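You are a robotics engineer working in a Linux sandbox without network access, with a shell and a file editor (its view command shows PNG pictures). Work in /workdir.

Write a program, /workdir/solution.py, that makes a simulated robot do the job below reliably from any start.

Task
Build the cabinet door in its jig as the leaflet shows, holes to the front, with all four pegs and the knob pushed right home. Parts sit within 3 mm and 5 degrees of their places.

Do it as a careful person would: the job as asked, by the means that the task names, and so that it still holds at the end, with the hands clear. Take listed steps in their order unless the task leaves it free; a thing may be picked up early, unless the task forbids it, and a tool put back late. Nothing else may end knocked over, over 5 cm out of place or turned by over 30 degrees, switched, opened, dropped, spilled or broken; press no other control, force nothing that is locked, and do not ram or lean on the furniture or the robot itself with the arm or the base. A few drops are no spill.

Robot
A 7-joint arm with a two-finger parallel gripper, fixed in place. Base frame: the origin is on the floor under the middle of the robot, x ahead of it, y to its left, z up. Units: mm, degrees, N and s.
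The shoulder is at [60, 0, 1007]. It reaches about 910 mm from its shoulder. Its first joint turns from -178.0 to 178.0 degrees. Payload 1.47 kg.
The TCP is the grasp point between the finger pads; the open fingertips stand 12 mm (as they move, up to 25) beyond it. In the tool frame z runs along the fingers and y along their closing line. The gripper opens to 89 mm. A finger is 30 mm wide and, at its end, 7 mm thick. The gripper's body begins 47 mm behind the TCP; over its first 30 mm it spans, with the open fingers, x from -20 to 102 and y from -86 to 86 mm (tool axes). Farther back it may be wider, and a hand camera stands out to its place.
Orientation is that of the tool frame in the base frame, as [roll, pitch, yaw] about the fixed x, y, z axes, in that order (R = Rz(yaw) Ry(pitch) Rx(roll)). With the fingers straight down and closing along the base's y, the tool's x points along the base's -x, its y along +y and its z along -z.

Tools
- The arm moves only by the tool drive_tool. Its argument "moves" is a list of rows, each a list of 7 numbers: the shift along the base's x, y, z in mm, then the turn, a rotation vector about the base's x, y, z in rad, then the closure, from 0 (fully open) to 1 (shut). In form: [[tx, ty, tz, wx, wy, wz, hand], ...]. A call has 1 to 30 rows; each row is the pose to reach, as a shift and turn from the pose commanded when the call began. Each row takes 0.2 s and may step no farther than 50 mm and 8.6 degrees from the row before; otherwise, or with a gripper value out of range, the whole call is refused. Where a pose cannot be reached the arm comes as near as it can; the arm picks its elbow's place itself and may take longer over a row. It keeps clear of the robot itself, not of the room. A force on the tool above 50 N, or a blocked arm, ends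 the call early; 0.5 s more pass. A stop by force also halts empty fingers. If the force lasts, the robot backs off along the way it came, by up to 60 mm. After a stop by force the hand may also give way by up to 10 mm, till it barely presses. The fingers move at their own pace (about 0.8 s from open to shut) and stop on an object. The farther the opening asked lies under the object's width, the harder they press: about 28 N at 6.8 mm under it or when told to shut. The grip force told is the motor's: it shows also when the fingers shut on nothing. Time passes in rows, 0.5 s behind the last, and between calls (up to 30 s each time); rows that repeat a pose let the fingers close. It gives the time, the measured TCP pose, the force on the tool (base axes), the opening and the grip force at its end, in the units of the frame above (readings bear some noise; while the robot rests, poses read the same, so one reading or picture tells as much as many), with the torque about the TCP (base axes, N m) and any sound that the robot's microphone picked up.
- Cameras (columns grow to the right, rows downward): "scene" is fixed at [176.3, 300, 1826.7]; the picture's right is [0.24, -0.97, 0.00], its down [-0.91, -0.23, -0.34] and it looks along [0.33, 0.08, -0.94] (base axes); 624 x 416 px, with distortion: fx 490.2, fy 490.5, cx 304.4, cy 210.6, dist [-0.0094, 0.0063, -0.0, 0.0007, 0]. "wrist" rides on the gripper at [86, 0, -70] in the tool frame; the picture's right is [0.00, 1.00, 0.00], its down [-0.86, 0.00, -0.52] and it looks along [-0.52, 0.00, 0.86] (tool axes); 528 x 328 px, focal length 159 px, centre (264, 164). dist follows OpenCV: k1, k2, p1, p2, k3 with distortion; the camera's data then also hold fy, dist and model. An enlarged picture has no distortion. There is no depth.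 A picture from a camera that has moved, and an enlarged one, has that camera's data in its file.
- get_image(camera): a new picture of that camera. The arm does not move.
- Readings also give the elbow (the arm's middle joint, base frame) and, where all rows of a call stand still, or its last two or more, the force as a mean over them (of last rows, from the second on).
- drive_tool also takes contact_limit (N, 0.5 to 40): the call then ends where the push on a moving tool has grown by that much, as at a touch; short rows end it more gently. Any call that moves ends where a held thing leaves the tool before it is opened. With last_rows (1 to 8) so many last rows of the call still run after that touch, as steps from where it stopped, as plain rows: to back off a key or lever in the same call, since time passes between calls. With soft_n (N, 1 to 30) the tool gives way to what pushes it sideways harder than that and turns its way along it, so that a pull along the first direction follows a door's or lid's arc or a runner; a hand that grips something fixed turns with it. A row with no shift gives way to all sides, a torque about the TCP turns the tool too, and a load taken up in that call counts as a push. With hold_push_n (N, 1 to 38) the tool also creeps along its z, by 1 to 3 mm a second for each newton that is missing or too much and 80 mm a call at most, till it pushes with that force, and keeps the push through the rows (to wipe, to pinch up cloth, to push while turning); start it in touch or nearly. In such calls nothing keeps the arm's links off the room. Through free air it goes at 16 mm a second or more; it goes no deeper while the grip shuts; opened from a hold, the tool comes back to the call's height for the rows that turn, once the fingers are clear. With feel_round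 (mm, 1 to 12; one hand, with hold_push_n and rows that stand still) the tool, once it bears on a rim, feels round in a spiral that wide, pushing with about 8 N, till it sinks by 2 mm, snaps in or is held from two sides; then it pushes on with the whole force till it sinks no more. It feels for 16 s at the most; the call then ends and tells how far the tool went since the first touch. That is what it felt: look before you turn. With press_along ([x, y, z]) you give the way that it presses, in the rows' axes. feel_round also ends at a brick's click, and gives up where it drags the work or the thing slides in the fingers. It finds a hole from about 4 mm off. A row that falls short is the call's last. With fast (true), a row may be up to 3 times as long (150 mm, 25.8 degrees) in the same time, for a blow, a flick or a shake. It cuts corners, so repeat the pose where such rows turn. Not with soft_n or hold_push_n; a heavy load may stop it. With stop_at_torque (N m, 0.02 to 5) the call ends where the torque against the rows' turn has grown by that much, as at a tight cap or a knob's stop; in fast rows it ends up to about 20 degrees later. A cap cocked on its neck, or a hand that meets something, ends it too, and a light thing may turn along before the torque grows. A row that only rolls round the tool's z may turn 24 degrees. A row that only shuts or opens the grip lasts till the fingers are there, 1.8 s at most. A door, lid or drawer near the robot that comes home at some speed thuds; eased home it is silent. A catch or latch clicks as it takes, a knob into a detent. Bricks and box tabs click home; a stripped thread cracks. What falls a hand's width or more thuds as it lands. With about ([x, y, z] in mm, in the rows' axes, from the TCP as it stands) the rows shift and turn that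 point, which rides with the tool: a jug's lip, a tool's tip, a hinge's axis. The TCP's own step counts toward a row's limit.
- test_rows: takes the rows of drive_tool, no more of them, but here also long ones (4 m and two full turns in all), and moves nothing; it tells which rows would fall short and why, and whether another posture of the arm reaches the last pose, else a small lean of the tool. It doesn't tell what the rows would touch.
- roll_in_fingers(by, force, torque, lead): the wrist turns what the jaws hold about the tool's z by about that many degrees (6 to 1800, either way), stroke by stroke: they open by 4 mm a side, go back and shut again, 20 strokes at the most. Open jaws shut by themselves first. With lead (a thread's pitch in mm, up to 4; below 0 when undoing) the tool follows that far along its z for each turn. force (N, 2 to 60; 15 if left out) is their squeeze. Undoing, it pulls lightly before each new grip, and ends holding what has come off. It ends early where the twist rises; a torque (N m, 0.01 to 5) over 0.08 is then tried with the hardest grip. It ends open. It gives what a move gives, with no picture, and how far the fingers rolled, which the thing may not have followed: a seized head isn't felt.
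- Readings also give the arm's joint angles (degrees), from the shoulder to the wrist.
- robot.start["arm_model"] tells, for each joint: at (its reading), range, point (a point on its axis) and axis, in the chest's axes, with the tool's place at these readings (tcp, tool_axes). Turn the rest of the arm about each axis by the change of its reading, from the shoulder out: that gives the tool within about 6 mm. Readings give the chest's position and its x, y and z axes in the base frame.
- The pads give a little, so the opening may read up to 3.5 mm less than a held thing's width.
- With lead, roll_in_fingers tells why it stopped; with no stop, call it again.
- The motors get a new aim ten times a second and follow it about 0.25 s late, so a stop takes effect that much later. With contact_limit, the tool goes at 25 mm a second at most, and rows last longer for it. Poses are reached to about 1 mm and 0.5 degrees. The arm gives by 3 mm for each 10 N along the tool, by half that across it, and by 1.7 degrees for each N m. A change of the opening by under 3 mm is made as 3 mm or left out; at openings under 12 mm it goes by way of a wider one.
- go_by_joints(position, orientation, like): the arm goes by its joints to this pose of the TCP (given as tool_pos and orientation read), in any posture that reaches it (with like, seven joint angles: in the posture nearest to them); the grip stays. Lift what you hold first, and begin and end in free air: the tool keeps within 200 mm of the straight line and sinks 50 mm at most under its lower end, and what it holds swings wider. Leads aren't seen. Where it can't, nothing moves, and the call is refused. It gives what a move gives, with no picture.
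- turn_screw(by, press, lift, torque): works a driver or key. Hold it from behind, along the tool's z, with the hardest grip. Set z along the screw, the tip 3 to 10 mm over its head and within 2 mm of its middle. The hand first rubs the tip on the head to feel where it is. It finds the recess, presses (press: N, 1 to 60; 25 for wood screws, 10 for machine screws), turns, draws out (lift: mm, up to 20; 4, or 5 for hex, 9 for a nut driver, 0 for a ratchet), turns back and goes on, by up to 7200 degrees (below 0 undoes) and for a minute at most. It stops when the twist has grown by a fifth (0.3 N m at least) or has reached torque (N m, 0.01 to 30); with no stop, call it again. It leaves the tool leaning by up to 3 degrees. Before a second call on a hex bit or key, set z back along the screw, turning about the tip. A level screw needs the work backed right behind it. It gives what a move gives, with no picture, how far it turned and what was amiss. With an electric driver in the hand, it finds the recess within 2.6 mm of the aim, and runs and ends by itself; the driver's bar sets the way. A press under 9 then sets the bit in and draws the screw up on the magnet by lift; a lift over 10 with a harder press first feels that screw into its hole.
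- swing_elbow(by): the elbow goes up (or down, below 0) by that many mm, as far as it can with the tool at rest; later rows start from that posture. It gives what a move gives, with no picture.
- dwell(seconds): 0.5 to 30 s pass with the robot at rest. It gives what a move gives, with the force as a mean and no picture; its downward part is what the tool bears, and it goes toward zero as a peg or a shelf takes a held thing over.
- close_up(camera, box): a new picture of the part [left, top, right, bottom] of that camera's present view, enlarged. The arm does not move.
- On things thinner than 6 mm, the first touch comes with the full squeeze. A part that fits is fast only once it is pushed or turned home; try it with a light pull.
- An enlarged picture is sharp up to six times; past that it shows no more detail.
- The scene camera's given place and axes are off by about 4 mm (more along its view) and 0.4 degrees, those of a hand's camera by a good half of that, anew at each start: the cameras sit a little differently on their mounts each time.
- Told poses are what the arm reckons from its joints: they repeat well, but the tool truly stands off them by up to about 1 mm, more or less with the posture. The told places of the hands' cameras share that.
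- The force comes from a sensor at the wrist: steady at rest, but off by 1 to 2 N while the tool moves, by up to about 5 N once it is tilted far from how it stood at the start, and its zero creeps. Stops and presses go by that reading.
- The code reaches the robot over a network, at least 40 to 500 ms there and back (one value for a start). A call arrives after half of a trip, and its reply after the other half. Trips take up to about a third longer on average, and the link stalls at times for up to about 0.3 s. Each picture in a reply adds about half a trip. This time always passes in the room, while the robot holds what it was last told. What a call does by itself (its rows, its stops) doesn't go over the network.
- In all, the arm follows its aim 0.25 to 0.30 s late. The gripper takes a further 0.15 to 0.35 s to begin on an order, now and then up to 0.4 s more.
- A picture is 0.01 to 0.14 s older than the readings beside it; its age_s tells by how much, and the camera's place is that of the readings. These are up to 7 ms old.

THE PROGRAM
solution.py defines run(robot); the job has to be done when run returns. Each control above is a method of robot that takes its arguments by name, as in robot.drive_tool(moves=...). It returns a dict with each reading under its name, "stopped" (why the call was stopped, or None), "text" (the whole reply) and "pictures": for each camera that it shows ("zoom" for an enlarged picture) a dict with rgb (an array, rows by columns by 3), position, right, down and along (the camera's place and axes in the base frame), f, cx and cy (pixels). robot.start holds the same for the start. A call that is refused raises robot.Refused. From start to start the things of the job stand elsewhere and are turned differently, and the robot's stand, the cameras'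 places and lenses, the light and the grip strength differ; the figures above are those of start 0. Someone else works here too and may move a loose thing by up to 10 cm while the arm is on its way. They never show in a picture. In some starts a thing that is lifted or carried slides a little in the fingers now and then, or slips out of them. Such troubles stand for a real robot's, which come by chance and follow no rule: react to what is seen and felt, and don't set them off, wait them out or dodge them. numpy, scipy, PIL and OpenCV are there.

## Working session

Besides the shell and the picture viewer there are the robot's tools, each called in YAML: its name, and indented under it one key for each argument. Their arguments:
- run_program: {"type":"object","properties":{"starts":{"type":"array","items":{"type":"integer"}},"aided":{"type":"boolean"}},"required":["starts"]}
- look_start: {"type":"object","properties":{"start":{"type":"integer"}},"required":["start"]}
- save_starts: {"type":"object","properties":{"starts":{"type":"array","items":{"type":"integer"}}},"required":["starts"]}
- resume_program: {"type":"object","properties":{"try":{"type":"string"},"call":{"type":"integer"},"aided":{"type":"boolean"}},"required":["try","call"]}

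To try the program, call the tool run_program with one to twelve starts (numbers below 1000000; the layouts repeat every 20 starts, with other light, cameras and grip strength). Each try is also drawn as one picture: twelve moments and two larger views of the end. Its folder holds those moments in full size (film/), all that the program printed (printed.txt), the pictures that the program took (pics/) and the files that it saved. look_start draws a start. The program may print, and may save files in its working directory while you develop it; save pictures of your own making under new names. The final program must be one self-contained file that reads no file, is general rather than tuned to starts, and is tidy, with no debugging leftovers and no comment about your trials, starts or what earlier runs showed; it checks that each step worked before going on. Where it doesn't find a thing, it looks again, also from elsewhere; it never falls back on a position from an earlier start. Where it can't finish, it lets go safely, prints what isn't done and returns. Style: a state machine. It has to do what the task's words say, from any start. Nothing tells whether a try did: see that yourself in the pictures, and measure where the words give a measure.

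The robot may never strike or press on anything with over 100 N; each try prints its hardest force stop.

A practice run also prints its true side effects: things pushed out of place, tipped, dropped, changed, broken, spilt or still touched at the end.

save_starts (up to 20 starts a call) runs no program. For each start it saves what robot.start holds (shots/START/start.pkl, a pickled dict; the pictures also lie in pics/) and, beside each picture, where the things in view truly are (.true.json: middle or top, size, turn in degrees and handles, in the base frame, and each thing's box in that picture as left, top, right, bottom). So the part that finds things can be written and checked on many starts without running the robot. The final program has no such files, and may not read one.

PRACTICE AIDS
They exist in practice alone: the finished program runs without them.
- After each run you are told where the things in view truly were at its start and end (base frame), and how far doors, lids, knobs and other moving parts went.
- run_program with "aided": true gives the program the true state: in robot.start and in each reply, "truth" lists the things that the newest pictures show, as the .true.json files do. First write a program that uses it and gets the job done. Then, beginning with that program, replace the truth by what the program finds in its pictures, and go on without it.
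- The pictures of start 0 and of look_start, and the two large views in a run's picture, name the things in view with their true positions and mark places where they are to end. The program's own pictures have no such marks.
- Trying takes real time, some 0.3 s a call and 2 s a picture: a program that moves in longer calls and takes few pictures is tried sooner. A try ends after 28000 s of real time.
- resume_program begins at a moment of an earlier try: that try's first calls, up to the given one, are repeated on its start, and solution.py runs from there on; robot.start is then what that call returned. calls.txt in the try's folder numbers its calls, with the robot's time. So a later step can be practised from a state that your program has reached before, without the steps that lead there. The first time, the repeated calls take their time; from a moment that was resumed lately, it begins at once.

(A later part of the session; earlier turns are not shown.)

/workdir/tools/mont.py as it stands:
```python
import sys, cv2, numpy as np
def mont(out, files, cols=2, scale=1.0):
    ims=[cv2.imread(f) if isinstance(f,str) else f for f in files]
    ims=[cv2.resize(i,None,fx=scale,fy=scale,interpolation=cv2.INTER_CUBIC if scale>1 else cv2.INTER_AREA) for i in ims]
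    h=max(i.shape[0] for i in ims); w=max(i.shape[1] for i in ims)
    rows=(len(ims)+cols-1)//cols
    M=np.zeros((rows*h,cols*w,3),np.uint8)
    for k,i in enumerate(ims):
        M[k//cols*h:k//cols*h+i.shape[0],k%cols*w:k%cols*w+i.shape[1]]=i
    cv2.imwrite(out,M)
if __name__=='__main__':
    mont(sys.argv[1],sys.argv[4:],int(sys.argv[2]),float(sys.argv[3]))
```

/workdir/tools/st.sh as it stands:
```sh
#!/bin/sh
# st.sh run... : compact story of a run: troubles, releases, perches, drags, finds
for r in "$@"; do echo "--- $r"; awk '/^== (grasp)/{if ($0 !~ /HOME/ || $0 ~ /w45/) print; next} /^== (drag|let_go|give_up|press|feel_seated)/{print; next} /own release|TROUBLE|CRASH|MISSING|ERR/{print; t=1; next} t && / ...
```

View /tmp/p346.png

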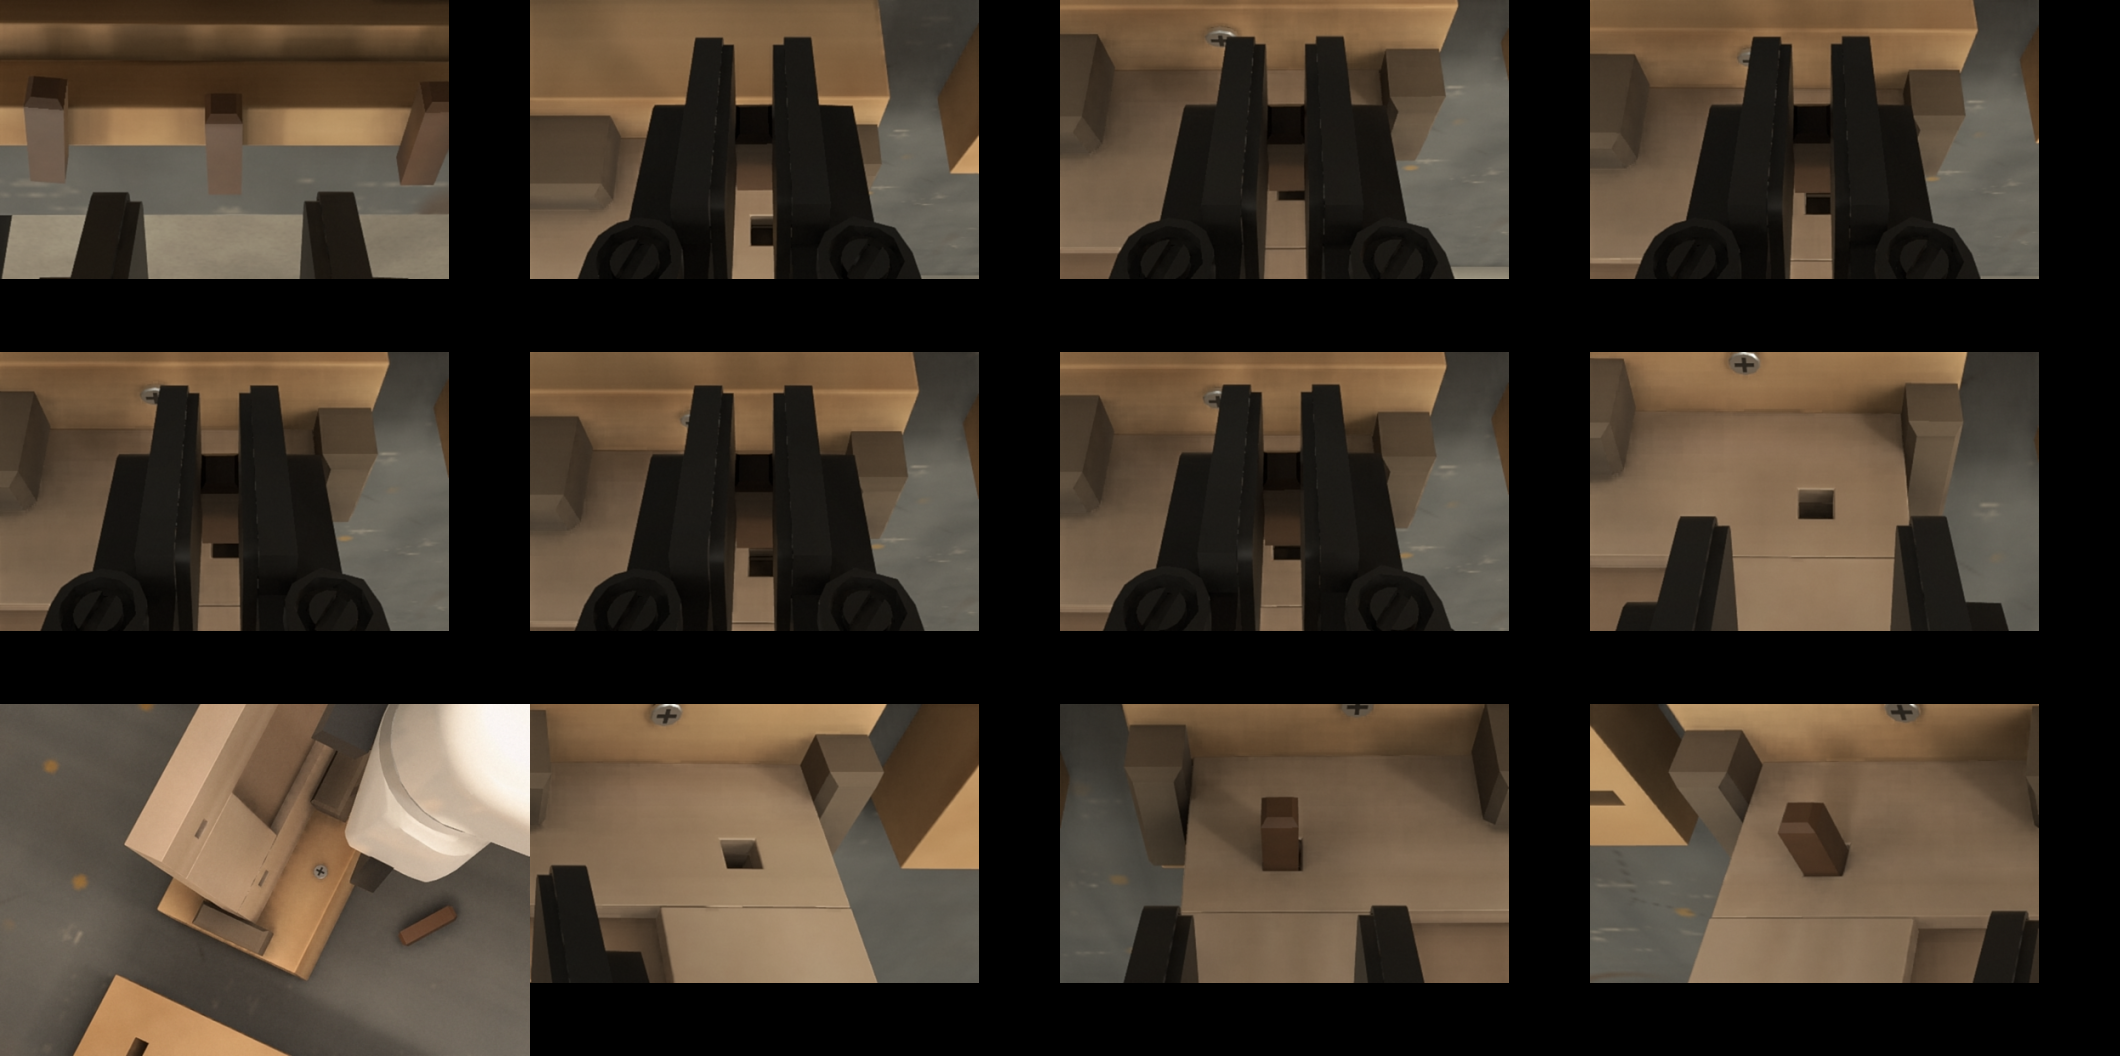

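```bash
cd /workdir && ./mk.sh dev && cat src/30_fit.py && cat dev/trace.py
```

```text
# ---------------------------------------------------------------------------
# Measuring: fitting shapes to the edges in pictures
# ---------------------------------------------------------------------------

def doubt(mm, degrees, pivot=np.eye(4)):
    """The doubt about a pose: standard deviations along and about the axes of a pivot on it."""
    axes, lever = pivot[:3, :3], np.cross(pivot[:3, 3], pivot[:3, :3].T).T
    return np.block([[axes * mm, np.radians(lever * degrees)], [0 * axes, axes * degrees]])


class Mount:
    """What is learnt about a camera: how it sits off its told pose, and the tints that it gives to the bench."""

    def __init__(self, sees_arm):
        self.pose, self.grey, self.sees_arm = np.eye(4), np.zeros(3), sees_arm


class View:
    """A picture with its camera, and the hand as it stood then."""

    def __init__(self, picture, mount, hand=None):
        self.rgb = np.asarray(picture['rgb'])
        self.image = 100 * np.log(cv2.GaussianBlur(self.rgb.astype(np.float32), (0, 0), 0.7) + 25)
        self.told = frame(picture['right'], picture['down'], picture['along'], picture['position'])
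        self.mount, self.hand = mount, hand
        self.focal = np.array([picture['f'], picture.get('fy', picture['f'])])
        self.centre = np.array([picture['cx'], picture['cy']])
        self.size = np.array(self.rgb.shape[1::-1])
        slope = np.linalg.norm(np.gradient(cv2.blur(self.image, (1, 7))[::4], axis=1), axis=2)
        self.grain = max(0.4, float(np.median(slope)))

    @property
    def pose(self):
        return self.told @ self.mount.pose

    def tints(self):
        """The warmth, the redness and the brightness of each pixel."""
        smooth = cv2.GaussianBlur(self.rgb.astype(np.float32), (0, 0), 1.2)
        return 100 * np.log(smooth + 5) @ np.float32([[1, 1.2, 0], [0, -2, 0], [-1, 0.8, 1]])

    def veil(self):
        """One where the white arm is in the picture."""
        warmth, _, brightness = np.moveaxis(self.tints - self.mount.grey, 2, 0)
        white = np.uint8((warmth < 14) & (brightness > 22) & self.mount.sees_arm)
        return cv2.dilate(cv2.erode(white, np.ones((15, 15))), np.ones((21, 21)))

    def learn_grey(self):
        """Take the cooler half of the picture for the bench."""
        tints = self.tints.reshape(-1, 3)
        self.mount.grey = np.median(tints[tints[:, 0] < np.median(tints[:, 0])], axis=0)

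    def likeness(self, wood):
        """How much each pixel looks like a kind of wood, from 0 to 1."""
        tints = (self.tints - self.mount.grey)[..., :2]
        beyond = np.abs(tints - tints.clip(*wood.T)) / [6, 2.5]
        return (1 - beyond.max(axis=2)).clip(0, 1).astype(np.float32)

    def project(self, points):
        """Pixels (counted from the picture's corner) and depths of points."""
        local = apply(inv(self.pose), points)
        depth = np.maximum(local[..., 2], 1e-3)
        return local[..., :2] / depth[..., None] * self.focal + self.centre, depth

    def shows(self, points, things, border=6):
        pixels, depth = self.project(points)
        seen = (depth > 15) & np.all((pixels > border) & (pixels < self.size - border), axis=1)
        seen &= self.read(self.veil, pixels) == 0
        for thing in [*things, self.hand]:
            if seen.any():
                seen[seen] = thing.entry(self.pose[:3, 3], points[seen]) == 1
        return seen

    def read(self, image, pixels):
        """An image's values at these pixels; zero outside it."""
        count = pixels.size // 2
        grid = np.resize((pixels - 0.5).clip(-1e4, 1e4).astype(np.float32), (count // 1000 + 1, 1000, 2))
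        values = cv2.remap(image, grid, None, cv2.INTER_LINEAR).reshape(-1, *image.shape[2:])
        return values[:count].reshape(pixels.shape[:-1] + image.shape[2:])


class Trace:
    """The edges that a view shows within `reach` mm across each visible edge of a thing."""

    PEAKS = 6

    def __init__(self, view, thing, things, reach):
        self.view, self.thing = view, thing
        eye = apply(inv(thing.pose), view.pose[:3, 3])
        spacing = np.clip(5 * np.linalg.norm(eye) / view.focal[0], thing.shape.radius / 100, 8)
        marks, ways = thing.shape.marks(spacing, eye)
        seen = view.shows(apply(thing.pose, marks), [thing] + [t for t in things if t is not thing])
        self.marks, ways = marks[seen], ways[seen]
        self.count = len(self.marks)
        if not self.count:
            return
        self.pixels, depth = view.project(apply(thing.pose, self.marks))
        along = unit(view.project(apply(thing.pose, self.marks + 0.1 * ways))[0] - self.pixels)
        self.across = along[:, ::-1] * [1, -1]
        self.scale = view.focal[0] / depth                   # pixels a mm
        self.blur = np.hypot(0.45, 0.1 * self.scale)         # pixels by which a true edge may be off
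        self._find_peaks(along, np.clip(reach * self.scale, 3, 110))

    def _find_peaks(self, along, reach):
        steps = np.arange(-int(reach.max()) - 3, int(reach.max()) + 4)
        lines = self.pixels[:, None] + steps[:, None] * self.across[:, None]
        profile = np.mean([self.view.read(self.view.image, lines + k * along[:, None])
                           for k in (-3, -1.5, 0, 1.5, 3)], axis=0)
        slope = np.linalg.norm(np.gradient(profile, axis=1), axis=2)
        usable = (np.abs(steps) <= reach[:, None]) & np.all((lines > 4) & (lines < self.view.size - 4), axis=2)
        peaks = slope * (slope == ndimage.maximum_filter1d(slope, 5, axis=1)) * usable
        best = np.argsort(-peaks, axis=1)[:, :self.PEAKS]
        rows = np.arange(self.count)[:, None]
        left, top, right = (slope[rows, (best + k).clip(0, len(steps) - 1)] for k in (-1, 0, 1))
        self.offsets = steps[best] + np.clip(0.5 * (right - left) / (2 * top - left - right + 1e-6), -0.5, 0.5)
        contrast = peaks[rows, best] / self.view.grain
        self.strengths = np.clip(np.log(contrast / 2 + 1e-6) / 2, 0, 1) ** 0.7

    def misses(self):
        """How far each edge found lies from where the present poses put it, in pixels."""
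        pixels = self.view.project(apply(self.thing.pose, self.marks))[0]
        return self.offsets - np.sum((pixels - self.pixels) * self.across, axis=1)[:, None]

    def slopes(self, unknown):
        """How the edges move in the picture as a thing or a mount is nudged."""
        relative = inv(self.view.pose) @ self.thing.pose
        local = apply(relative, self.marks)
        pull = np.column_stack([self.across, -np.sum(self.across * local[:, :2], axis=1) / local[:, 2]])
        pull *= self.scale[:, None]
        if unknown is self.view.mount:
            return -np.hstack([pull, np.radians(np.cross(local, pull))])
        pull = pull @ relative[:3, :3]
        return np.hstack([pull, np.radians(np.cross(self.marks, pull))]) * (unknown is self.thing)


class Fit:
    """The edges of some things in some views, as a linear problem in the unknown poses.

    `doubts` gives the doubt about each unknown."""

    def __init__(self, views, traced, things, doubts, reach):
        self.doubts, self.support, self.share = doubts, 0.0, 0.0
        traces = [Trace(view, thing, things, reach) for view in views for thing in traced]
        traces = [trace for trace in traces if trace.count]
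        self.count = sum(trace.count for trace in traces)
        if not self.count:
            return
        self.misses = np.vstack([trace.misses() for trace in traces])
        self.strengths = np.vstack([trace.strengths for trace in traces])
        self.scale = np.concatenate([trace.scale for trace in traces])
        self.blur = np.concatenate([trace.blur for trace in traces])
        self.foremost = np.concatenate([np.full(trace.count, trace.thing is traced[0]) for trace in traces])
        self.slopes = np.vstack([np.hstack([trace.slopes(unknown) @ spread
                                            for unknown, spread in doubts.items()]) for trace in traces])

    def _match(self, guesses, slack):
        """For each guess and mark: the weight and the miss of the edge that suits it best."""
        width = np.hypot(self.blur, slack * self.scale)
        moved = guesses @ self.slopes.T
        weights = self.strengths * np.exp(-0.25 * ((self.misses - moved[..., None]) / width[:, None]) ** 2)
        return weights.max(axis=2), self.misses[np.arange(self.count), weights.argmax(axis=2)], width

    def settle(self, guesses, slacks, prior):
        """Draw each guess to the edges near it; return the best one."""
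        for slack in slacks:
            weights, misses, width = self._match(guesses, slack)
            weighted = (self.slopes * (0.25 * weights / width ** 2)[..., None]).transpose(0, 2, 1)
            normal = weighted @ self.slopes + np.eye(len(prior))
            guesses = np.linalg.solve(normal, weighted @ misses[..., None] + prior[:, None])[..., 0]
        weights = self._match(guesses, 0)[0]
        best = np.argmax(weights.sum(axis=1) - 0.5 * np.sum((guesses - prior) ** 2, axis=1))
        told = self.slopes / self.blur[:, None]
        least = linalg.eigvalsh(told.T * weights[best] @ told + 0.5 * np.eye(len(prior)),
                                told.T @ told + np.eye(len(prior)))[0]
        self.support = (2 * weights[best].mean() + least) / 3
        self.share = weights[best] @ self.foremost / (self.foremost.sum() + 1)
        return guesses[best]

    def _sift(self, start, strays, slack):
        """Settle a guess and the most promising of some that stray from it."""
        guesses = np.vstack([start, start + strays])
        scores = np.concatenate([self._match(some, slack)[0].sum(axis=1) for some in np.array_split(guesses, 20)])
        chosen = guesses[np.r_[0, np.argsort(-scores)[:2 + len(strays) // 50]]]
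        return self.settle(chosen, slack * np.array([1.5, 1, 1, 0.7, 0.5, 0.35, 0.2, 0.1, 0, 0]), 0 * start)

    def search(self, slack):
        """The best of many guesses: from all over the range of doubt, then from along the first unknown's axes."""
        axes = np.eye(self.slopes.shape[1])
        best = self._sift(0 * axes[0], np.random.default_rng(0).normal(size=(600, len(axes))), slack)
        return self._sift(best, np.kron(np.linspace(-4.5, 4.5, 36)[:, None], axes[:3]), slack / 6)

    def adopt(self, guess):
        for (unknown, spread), six in zip(self.doubts.items(), guess.reshape(-1, 6)):
            unknown.pose = unknown.pose @ nudge(spread @ six)


def measure(views, traced, things, doubts, reach):
    """Move the unknowns till the traced things fit the views; `things` may hide them.

    Returns the last fit, whose `support` is the share of the edges that were found."""
    done = np.zeros(6 * len(doubts))
    for stage, width in enumerate([reach, min(reach, 2.5), 1.0]):
        fit = Fit(views, traced, things, doubts, width)
        if fit.count < 8:
            break
        if stage == 0:
            guess = fit.search(reach / 8)
        else:
            guess = fit.settle(0 * done[None], width * np.array([0.2, 0.1, 0.05, 0, 0]), -done)
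        fit.adopt(guess)
        done += guess
    return fit


# ======================= dev tracing (not part of the program) =======================
import pickle, time, traceback, sys, re
np.set_printoptions(precision=2, suppress=True, linewidth=200)
_RECS = [open('rec0.pkl', 'wb')]; _LOG = open('log.txt', 'w'); _B = [None]; _N = [0]; _CALLS = [0]; _TRUTH = [None]; _NOW = []; _VIEWS = []
NAMES = {id(v): k for k, v in list(globals().items()) if isinstance(v, Shape)}
TRUE_NAMES = {'HINGE_STILE': 'hinge stile', 'KNOB_STILE': 'knob stile', 'END_RAIL': 'end rail', 'MIDDLE_RAIL': 'middle rail', 'PANEL': 'door panel', 'PEG': 'square peg', 'KNOB': 'wooden knob'}
def _dump(x):
    if _RECS[-1].tell() > 33e6: _RECS.append(open('rec%d.pkl' % len(_RECS), 'wb'))
    pickle.dump(x, _RECS[-1]); _RECS[-1].flush()
def log(*a):
    print(*a, file=_LOG); _LOG.flush()
def _J():
    b = _B[0]
    return b.bench.jig.pose if b and b.bench else np.eye(4)
def _name(t):
    return NAMES.get(id(getattr(t, 'shape', None)), 'door')
def _truth(r):
    if r.get('truth'):
        J = _J(); old = _TRUTH[0] or set()
        now = {'%s %s y%.0f t%.0f' % (t['name'], apply(inv(J), t['centre']).round(1), (t['yaw'] - heading(J[:3, 0]) + 180) % 360 - 180, t.get('tilt', -1)) for t in r['truth'] if 'centre' in t}
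        for s in sorted(now - old): log('      TRUE', s)
        _TRUTH[0] = old | now
        _NOW.extend(t for t in r['truth'] if 'centre' in t)
def _err(part):
    c = [(part.place - t['centre']) @ _J()[:3, :3] for t in _NOW if t['name'] == TRUE_NAMES.get(_name(part))]
    if not c: return 'err ?'
    e = min(c, key=np.linalg.norm)
    return ('ERR %s' if np.linalg.norm(e) > 2.5 else 'err %s') % e.round(1)
_call = Arm.call
def call(self, control, **a):
    _CALLS[0] += 1
    r = _call(self, control, **a)
    J = _J()
    _dump((control, a, r if control == 'close_up' else {k: v for k, v in r.items() if k != 'pictures'}))
    if 'tool_pos' in r and control not in ('close_up', 'get_image'):
        extra = ''; del _NOW[:]; del _VIEWS[:]
        if control == 'drive_tool':
            m = np.array(a['moves'][-1]); extra = 'n%d %s r%.0f %s' % (len(a['moves']), (m[:3] @ J[:3, :3]).round(1), np.degrees(np.linalg.norm(m[3:6])), {k: v for k, v in a.items() if k != 'moves'} or '')
        known = ('time', 'tool_pos', 'orientation', 'ft_force', 'moment', 'finger_gap', 'gripper_force', 'joint angles', 'elbow', 'chest', 'mean', 'joints allow')
        text = ' / '.join(l for l in r['text'].splitlines() if not l.startswith(known))
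        text = re.sub('the force on the tool changed by as much as was asked[^/]*', 'touch ', text)
        log('   #%d t%.0f' % (_CALLS[0], r['time']), control[:5], extra, '->', apply(inv(J), r['tool_pos']).round(1), 'F', (np.array(r['ft_force']) @ J[:3, :3]).round().astype(int), 'gap', r['finger_gap'], text[:260], np.round(r['joint angles']).astype(int) if control != 'drive_tool' or 'reach' in text else '')
    _truth(r)
    return r
Arm.call = call
_look = Eyes.look
def look(self, *a, **k):
    _VIEWS.append(_look(self, *a, **k)); return _VIEWS[-1]
Eyes.look = look
def _draw(views, traced, things):
    _N[0] += 1
    ims = [overlay(v, traced, things) for v in views[:4]]
    h = max(i.shape[0] for i in ims)
    cv2.imwrite('m%03d.jpg' % _N[0], np.hstack([np.pad(i, ((0, h - i.shape[0]), (0, 0), (0, 0))) for i in ims]), [1, 92])
def _moved(u, p):
    J = _J()
    return '%s at %s d %s %s' % (_name(u), apply(inv(J), u.place).round(1), ((u.place - p[:3, 3]) @ J[:3, :3]).round(1), (six_of(u.pose @ inv(p))[3:] @ J[:3, :3]).round(1))
_sight = Builder.sight
def sight(self, part, *a, **k):
    p = part.pose; del _VIEWS[:]
    s = _sight(self, part, *a, **k); host = self.plan.berth.host
    _draw(_VIEWS, [part, host], [host] + [t for t in self.bench.things() if t not in self.bench.door and t.shape is not host.shape])
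    log('  M%03d sight %.2f' % (_N[0], s), _moved(part, p), _err(part), 'host', six_of(inv(self.plan.berth.nominal) @ host.pose).round(1), 'proud %.1f' % self.plan.berth.proud(part))
    return s
Builder.sight = sight
_confirm = Bench.confirm
def confirm(self, views, part):
    p = part.pose; del _RATED[:]
    s = _confirm(self, views, part)
    _draw(views, [part], self.things())
    log('  M%03d confirm' % _N[0], s, ' '.join(_RATED), _moved(part, p), _err(part))
    return s
Bench.confirm = confirm
_RATED = []
_examine = Swarm.examine
def examine(self, pose, level, **k):
    r, t = _examine(self, pose, level, **k); t.r = r; _RATED.append('%.0f%s' % (100 * r, '' if level else '/')); return r, t
Swarm.examine = examine
_take = Bench.take_stock
def take_stock(self, views, doubted):
    old = self.loose[:]
    _take(self, views, doubted)
    _draw([views[k] for k in (0, -3, -5, -2)], self.things(), self.things())
    log('  M%03d stock' % _N[0], len(self.loose), 'mounts', [six_of(m.pose).round(1) for m in _B[0].eyes.mounts.values()], 'MISSING %s' % [NAMES[id(k.shape)] for k in self.kinds.values() if self.missing(k)] if len(self.loose) + len(self.door) < 12 else '')
    for part in self.loose:
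        if part not in old or 'ERR' in _err(part): log('  found' if part not in old else '  kept', _name(part), '%.2f' % part.r, six_of(inv(_J()) @ part.pose).round(), _err(part))
Bench.take_stock = take_stock
_init = Builder.__init__
def init(self, robot):
    _init(self, robot); _B[0] = self; _dump(robot.start)
Builder.__init__ = init
def _wrap(name):
    f = getattr(Builder, name)
    @functools.wraps(f)
    def g(self, *a, **k):
        log('==', name, self.step.name if self.step else '', 'cpu %.0f' % time.process_time(),
            'grip w%d c%.0f gap %d %s %s' % (self.plan.grip.width, self.plan.grip.cost, self.plan.gap, (inv(_J()) @ self.plan.pick)[:3, 2].round(2), 'HOME' if self.plan.berth.final else 'perch') if name == 'grasp' else '')
        try: return f(self, *a, **k)
        except Trouble as t:
            log('!! TROUBLE', t); raise
        except Exception:
            log('!! CRASH', traceback.format_exc()); raise
    setattr(Builder, name, g)
for _n in 'find_jig calibrate survey approach grasp fit press check inspect recover finish give_up look_around carry release drag let_go feel_seated trace_slip'.split():
    if hasattr(Builder, _n): _wrap(_n)
```

run_program:
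  starts: [346]
  aided: true

```text
start 346: the program ran to its end; ended at 767 s after 505 calls; force stops 0; side effects: none; picture: runs/042_start346/film.png
truly, at the start (base frame, mm): hinge stile middle [328.0, 322.0, 762.0], turned -43.0 degrees; knob stile middle [258.0, 271.0, 762.0], turned -58.0 degrees; end rail middle [106.0, 453.0, 829.0], turned -45.0 degrees; middle rail middle [163.0, 509.0, 829.0], turned -45.0 degrees; end rail middle [219.0, 566.0, 829.0], turned 135.0 degrees; door panel middle [530.0, 163.0, 808.0], turned -45.0 degrees; door panel middle [580.0, 212.0, 808.0], turned -45.0 degrees; square peg middle [428.0, 136.0, 766.0], turned -53.0 degrees; square peg middle [452.0, 104.0, 766.0], turned -44.0 degrees; square peg middle [488.0, 75.0, 766.0], turned -44.0 degrees; square peg middle [506.0, 53.0, 766.0], turned -45.0 degrees; wooden knob middle [538.0, -22.0, 751.0], turned -176.0 degrees
truly, at the end (base frame, mm): hinge stile middle [378.0, 378.0, 802.0], turned -45.0 degrees; knob stile middle [378.0, 378.0, 957.0], turned -45.0 degrees; end rail middle [288.0, 468.0, 880.0], turned -45.0 degrees; middle rail middle [378.0, 378.0, 880.0], turned -45.0 degrees; end rail middle [469.0, 288.0, 880.0], turned 135.0 degrees; door panel middle [333.0, 423.0, 879.0], turned -45.0 degrees; door panel middle [423.0, 332.0, 879.0], turned -45.0 degrees; square peg middle [461.0, 281.0, 950.0], turned -45.0 degrees; square peg middle [280.0, 460.0, 810.0], turned 135.0 degrees; square peg middle [281.0, 460.0, 950.0], turned 136.0 degrees; square peg middle [461.0, 280.0, 810.0], turned -45.0 degrees; wooden knob middle [538.0, -22.0, 751.0], turned -176.0 degrees
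Not done: knob
```

```bash
cd /workdir && sh tools/st.sh 042_start346 | cut -c1-200; grep -n "stock\|calibr" runs/042_start346/log.txt | cut -c1-220; awk '/== fit lower left peg/,/== approach lower right/' runs/042_start346/log.txt | cut -c1-210 | head -70; grep -B3 "== fit lower left peg" runs/042_start346/log.txt | cut -c1-210
```

```text
--- 042_start346
 M001 stock 11  MISSING ['KNOB']
 found END_RAIL 0.42 [-246. 20. 89. -0. 0. -180.] err [-0.1 0.8 0.3]
 found END_RAIL 0.32 [-246. -140. 89. 0. -0. 0.] err [0.1 0.3 0.1]
 found MIDDLE_RAIL 0.40 [-246. -60. 89. 0. 0. 0.] err [-0.7 0.5 0.1]
 found PANEL 0.47 [260. -45. 69. 0. 0. -0.] err [0.8 1.5 0.9]
 found PANEL 0.41 [260. 25. 69. -0. 0. -0.] err [0.2 1.6 1.3]
 found KNOB_STILE 0.71 [-10. -162. 22. -0. 0. -13.] err [-0.1 0.5 -0.1]
 found HINGE_STILE 0.61 [4. -76. 22. 0. 0. 2.] err [0.3 1.1 0.2]
 found PEG 0.56 [246. -142. 26. -126. -0. -127.] err [0.5 1.4 -0.5]
 found PEG 0.55 [293. -138. 25. 3. 0. -178.] err [1.1 0.9 -0.7]
 found PEG 0.54 [321. -140. 25. 126. 0. 129.] err [0.9 1.3 -0.8]
 found PEG 0.52 [207. -137. 26. -124. 8. 123.] err [0.6 1. -0.4]
 TRUE hinge stile [4.6 -77.4 23.] y2 t90
 M036 confirm True 86/ 80 PEG at [207.1 -135.5 24.9] d [0.5 1.2 -0.7] [0.2 0.4 -0.4] ERR [1.1 2.2 -1.1]
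 TRUE square peg [319.9 -141.5 62.] y-0 t90
 M053 confirm True 93/ 87 PEG at [207.2 -135.9 24.8] d [0.1 -0.3 -0.1] [0.1 -0.2 -0.] ERR [1.2 1.9 -1.2]
 TRUE square peg [206. -137.8 62.] y-8 t90
 M057 stock 0  MISSING ['KNOB']
 M058 stock 0  MISSING ['KNOB']
 M059 stock 0  MISSING ['KNOB']
 M060 stock 0  MISSING ['KNOB']
 M061 stock 0  MISSING ['KNOB']
== give_up knob cpu 103 
== let_go knob cpu 103 
16:== calibrate  cpu 1 
51:  M001 stock 11 mounts [array([ 1.4,  2.2, -0.2,  0. , -0.1,  0.2]), array([-4.1, -1.4,  6. , -0.1,  0. , -0.3])] MISSING ['KNOB']
735:  M057 stock 0 mounts [array([ 1.4,  2.2, -0.2,  0. , -0.1,  0.2]), array([-2.1, -1.4,  7. , -0.1, -0.1, -0.2])] MISSING ['KNOB']
743:  M058 stock 0 mounts [array([ 1.4,  2.2, -0.2,  0. , -0.1,  0.2]), array([-1.9, -1.4,  7. , -0.1, -0.1, -0.2])] MISSING ['KNOB']
750:  M059 stock 0 mounts [array([ 1.4,  2.2, -0.2,  0. , -0.1,  0.2]), array([-1.9, -1.4,  7. , -0.1, -0.1, -0.2])] MISSING ['KNOB']
759:  M060 stock 0 mounts [array([ 1.4,  2.2, -0.2,  0. , -0.1,  0.2]), array([-1.9, -1.4,  6.9, -0.1, -0.1, -0.2])] MISSING ['KNOB']
766:  M061 stock 0 mounts [array([ 1.4,  2.2, -0.2,  0. , -0.1,  0.2]), array([-1.9, -1.4,  6.9, -0.1, -0.1, -0.2])] MISSING ['KNOB']
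== fit lower left peg cpu 51 
   #232 t384 drive n3 [-1.2 50.2 -0.3] r0 {'contact_limit': 6.0} -> [-128.2  -58.4   88.6] F [0 0 0] gap 7.9  
      TRUE square peg [-127.6  -35.4   70. ] y180 t91
  M034 sight 0.62 PEG at [-128.3  -33.1   69.8] d [-0.2  0.2  0.4] [ 0.1 -0.  -0. ] err [-0.7  2.4 -0.2] host [-0.7 -0.2  0.1 -0.2  0.  -0.1] proud 21.9
   #235 t386 drive n1 [ 0.4 -0.2 -0.1] r0 {'contact_limit': 6.0} -> [-128.2  -58.4   88.6] F [0 0 0] gap 7.9  
   #236 t387 drive n2 [ 0.  25.  -0.1] r0 {'contact_limit': 6.0} -> [-128.2  -48.4   88.1] F [0 0 0] gap 7.9 stopped in row 2: touch  
      TRUE end rail [127.8  -1.2 140. ] y180 t90
      TRUE square peg [-127.5  -25.5   70. ] y180 t90
   #237 t388 drive n1 [0. 3. 0.] r0  -> [-128.2  -48.1   88.2] F [ 1 -4  0] gap 7.9  
      TRUE knob stile [ -0.2  -0.3 217. ] y-0 t90
      TRUE square peg [-127.5  -25.5   70. ] y180 t91
   #238 t389 drive n1 [0.3 2.9 0.1] r0  -> [-128.1  -46.1   88.4] F [ 0 -7  1] gap 7.9  
      TRUE square peg [-127.5  -22.7   70. ] y180 t91
   #239 t390 drive n1 [-0.1  1.5  0.3] r0  -> [-128.6  -45.2   88.3] F [ 1 -8  2] gap 7.9  
   #240 t390 drive n1 [0.6 1.5 0.6] r0  -> [-128.3  -43.7   88.5] F [ 0 -8  0] gap 7.9  
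      TRUE square peg [-128.2  -20.6   70. ] y180 t91
   #241 t391 drive n1 [ 0.   1.5 -0.4] r0  -> [-128.4  -43.6   88.4] F [  1 -10   2] gap 7.9  
      TRUE end rail [-127.5   -0.1  140. ] y-1 t90
      TRUE end rail [127.1  -1.9 140. ] y180 t90
   #242 t392 drive n2 [-0.9 -5.7 -1.2] r0  -> [-128.4  -43.8   88.2] F [ 0 -1  0] gap 7.9  
      TRUE knob stile [ -0.2  -1.7 217. ] y-0 t90
      TRUE square peg [-128.2  -20.6   70. ] y180 t90
   #243 t393 drive n1 [-0.1  3.  -0.1] r0  -> [-128.4  -43.8   88.2] F [ 1 -6  2] gap 7.9  
   #244 t394 drive n1 [0.3 3.  0.9] r0  -> [-128.5  -43.6   88.4] F [  2 -12   4] gap 7.9  
      TRUE square peg [-127.5  -19.9   70. ] y180 t91
   #245 t395 drive n1 [0.6 3.  1.4] r0  -> [-128.6  -40.3   88.3] F [  0 -10   1] gap 7.9  
      TRUE square peg [-127.5  -17.1   70. ] y180 t91
   #246 t396 drive n1 [0.2 3.  0.4] r0  -> [-128.3  -36.1   88.4] F [ 0 -8  0] gap 7.9  
      TRUE square peg [-127.5  -12.8   70. ] y180 t91
   #247 t396 drive n1 [-0.3  3.  -0. ] r0  -> [-128.5  -34.8   88.2] F [  1 -11   1] gap 7.9  
      TRUE square peg [-127.5  -11.4   70. ] y180 t91
   #248 t397 drive n1 [0.2 3.  0.5] r0  -> [-128.6  -34.4   88.3] F [  2 -18   3] gap 7.9  
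   #249 t398 drive n1 [0.8 1.5 1.2] r0  -> [-128.5  -33.4   88.7] F [  0 -16   1] gap 7.9  
      TRUE square peg [-128.2  -10.7   70. ] y180 t91
   #250 t399 drive n3 [-1.8 -9.3 -4.1] r0  -> [-128.5  -33.8   88.2] F [ 0 -1 -1] gap 7.9  
      TRUE square peg [-127.5  -11.4   70. ] y180 t90
== release lower left peg cpu 51 
   #251 t401 drive n1 [0. 0. 0.] r0  -> [-128.5  -33.8   88.2] F [ 0 -1 -1] gap 24.0  
      TRUE square peg [-128.2  -10.7   70. ] y180 t90
   #252 t402 drive n5 [  0.  -25.2  54.4] r0  -> [-128.2  -59.7  142.3] F [0 0 0] gap 24.0  
== check lower left peg cpu 51 
   #254 t406 drive n3 [70. -0.  0.] r0 {'contact_limit': 6.0} -> [-58.6 -58.9 142.9] F [0 0 0] gap 24.0  
  M035 sight 0.78 PEG at [-128.4   -9.6   69.6] d [-0.2  1.6 -0.5] [ 0.1 -0.  -0.1] err [-0.9  1.8 -0.4] host [-1.4  1.  -0.3 -0.  -0.  -0.2] proud -0.4
== approach lower right peg cpu 51 
   #229 t381 drive n9 [  -0.1    0.1 -125.1] r0  -> [-127.9 -108.6   89.9] F [0 0 0] gap 7.9  
      TRUE square peg [-126.9  -85.7   71. ] y180 t91
  M033 sight 0.60 PEG at [-127.7  -83.5   70.8] d [0.3 0.1 0.3] [-0.2 -0.  -0.1] err [-0.8  2.1 -0.2] host [-1.   0.  -0.  -0.2 -0.  -0. ] proud 72.3
== fit lower left peg cpu 51 
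```

```bash
cd /workdir/runs/042_start346 && python3 /workdir/tools/mont.py /tmp/p.png 1 0.9 m057.jpg m058.jpg m034.jpg; sed -n 1,30p log.txt | grep -v TRUE | cut -c1-200; grep -h "M001 stock" /workdir/runs/03[3678]*/log.txt | sed 's/.*mounts//; s/array//g' | cut -c1-60 | tr -s ' ' | tr '\n' ';' | cut -c1-2400
```

```text
== find_jig  cpu 1 
   #1 t5 drive n22 [ 75.  212.3  -0.3] r149  -> [ 461.7  280.7 1070.4] F [0 0 0] gap 88.9  
== calibrate  cpu 1 
   #3 t8 drive n5 [  -7.5  -36.  -160.2] r15  -> [120.2 -50.3 169.9] F [0 0 0] gap 88.9  
 [([-0.8, -1.2, 0.2, -0.2, -0. , 0.2]), ([ 1.4, -1.6, 2. ; [([-1.1, 1.3, 0.2, 0.1, -0.1, -0.2]), ([ 1.9, -2.6, 6.8; [([-2.3, -1.3, -1.8, 0.1, 0. , 0.1]), ([-3.4, -3.3, -8.6; [([ 1.7, 0.3, -1.1, 0.1, 0. , 0.2]), ([ 4.8, -1.9, 0.2; [([ 0.8, 3.1, 0.2, -0.2, 0. , 0. ]), ([ 0.8, -3.2, -0.2; [([-2.3, -0.8, -8.4, -0.1, 0.2, 0.1]), ([ 1.6, -3.4, -2.6; [([-2.1, -4.5, -0.3, 0.1, -0.1, 0.1]), ([ 1.6, -1.3, -1.8; [([-2.2, 2.2, 3.4, -0.1, 0.2, -0.1]), ([ 1.9, -1.7, -2.8; [([-1.5, 2.5, 5. , -0.3, 0.3, -0.6]), ([ 5.7, -1.9, -1.7; [([ 0.4, 2.3, -7.8, -0.2, -0.1, 0. ]), ([ 4.4, -0.9, -5.2; [([ 3.2, 1.8, -4.8, 0.3, -0. , -0. ]), ([-2. , -2.1, -0.6; [([-0.4, 0.9, -0.5, -0.1, -0.1, 0. ]), ([ 2.5, -3.4, 4.6; [([ 0.9, -1.8, 1.3, -0.1, 0.2, 0. ]), ([-1.7, -3.1, -5.8; [([-0.5, 0.9, 0.1, -0.1, 0.1, -0.3]), ([-0.8, -2.1, -2. ; [([ 0.7, -0.2, 0.8, -0.2, -0.1, 0.1]), ([-3.2, -3. , 8.3; [([-0.8, -2.5, 2.1, -0.1, 0.1, 0. ]), ([ 1.1, -4.4, 4. ; [([-1.1, -3.4, -5.6, -0.4, 0.2, 0. ]), ([ 1.4, -4.4, 1.6; [([ 1. , -0.8, 2. , 0. , -0.3, 0. ]), ([-0.5, -2.6, -2.2; [([ 1.8, -2.6, 5.7, 0.1, 0.2, -0.2]), ([ 6.4, -4.1, 2.5; [([-1. , -1.9, 3.2, 0.2, -0.2, 0. ]), ([ 2.3, 0.2, 1.8; [([-2.5, 1. , 1.3, 0. , 0.1, 0.2]), ([ 2.8, -0.9, 5.5; [([-0.1, 1.3, -0.4, -0.1, 0.1, 0.1]), ([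 1.6, 1.2, -0.7; [([-0.8, -0.3, -3.8, -0. , 0.1, -0.2]), ([ 3.1, -1.4, 0.5; [([-1.1, 0.4, 2.2, 0.2, 0. , 0.2]), ([-2.1, -5.8, -4.9; [([-0.6, 0.4, 2.2, -0.1, 0.1, -0.2]), ([ 1.1, -4.5, 0.4; [([-1.5, -0.2, 1.8, 0.1, 0.1, -0.1]), ([ 3.2, 1.3, 1.4; [([-1.4, -2.8, -3.2, -0.1, -0. , 0.2]), ([ 2.8, -0.5, 7.8; [([ 0.1, 1.3, -2.1, 0.1, -0.2, -0.2]), ([ 4.2, 0.8, 5. ; [([-3.4, -1.6, -0.7, -0.2, 0. , 0.3]), ([ 0.6, -1.2, -4.3; [([-0.4, 0.5, -5. , -0.3, 0.1, -0.2]), ([ 2.8, -0.7, 1.2; [([-1.2, -0.9, -0.1, -0.1, -0. , -0.1]), ([ 0.1, -3. , 4.8; [([-0.9, 2.8, 5.2, 0. , -0. , -0.1]), ([-1.4, -2.2, -7. ; [([-0.7, 0.5, 0.5, -0.1, -0. , -0.1]), ([ 4.1, -0.5, -1.6; [([-0. , 0. , 0.6, -0.1, -0.1, 0.1]), ([ 3.3, -2.2, 4.6; [([ 0.6, -3.4, -3.7, -0. , -0.1, -0.2]), ([ 1.7, -0.4, -4.2; [([-1.5, -1.2, 0.3, -0.1, 0.2, 0.2]), ([-3.7, -3.7, 11.4;
```

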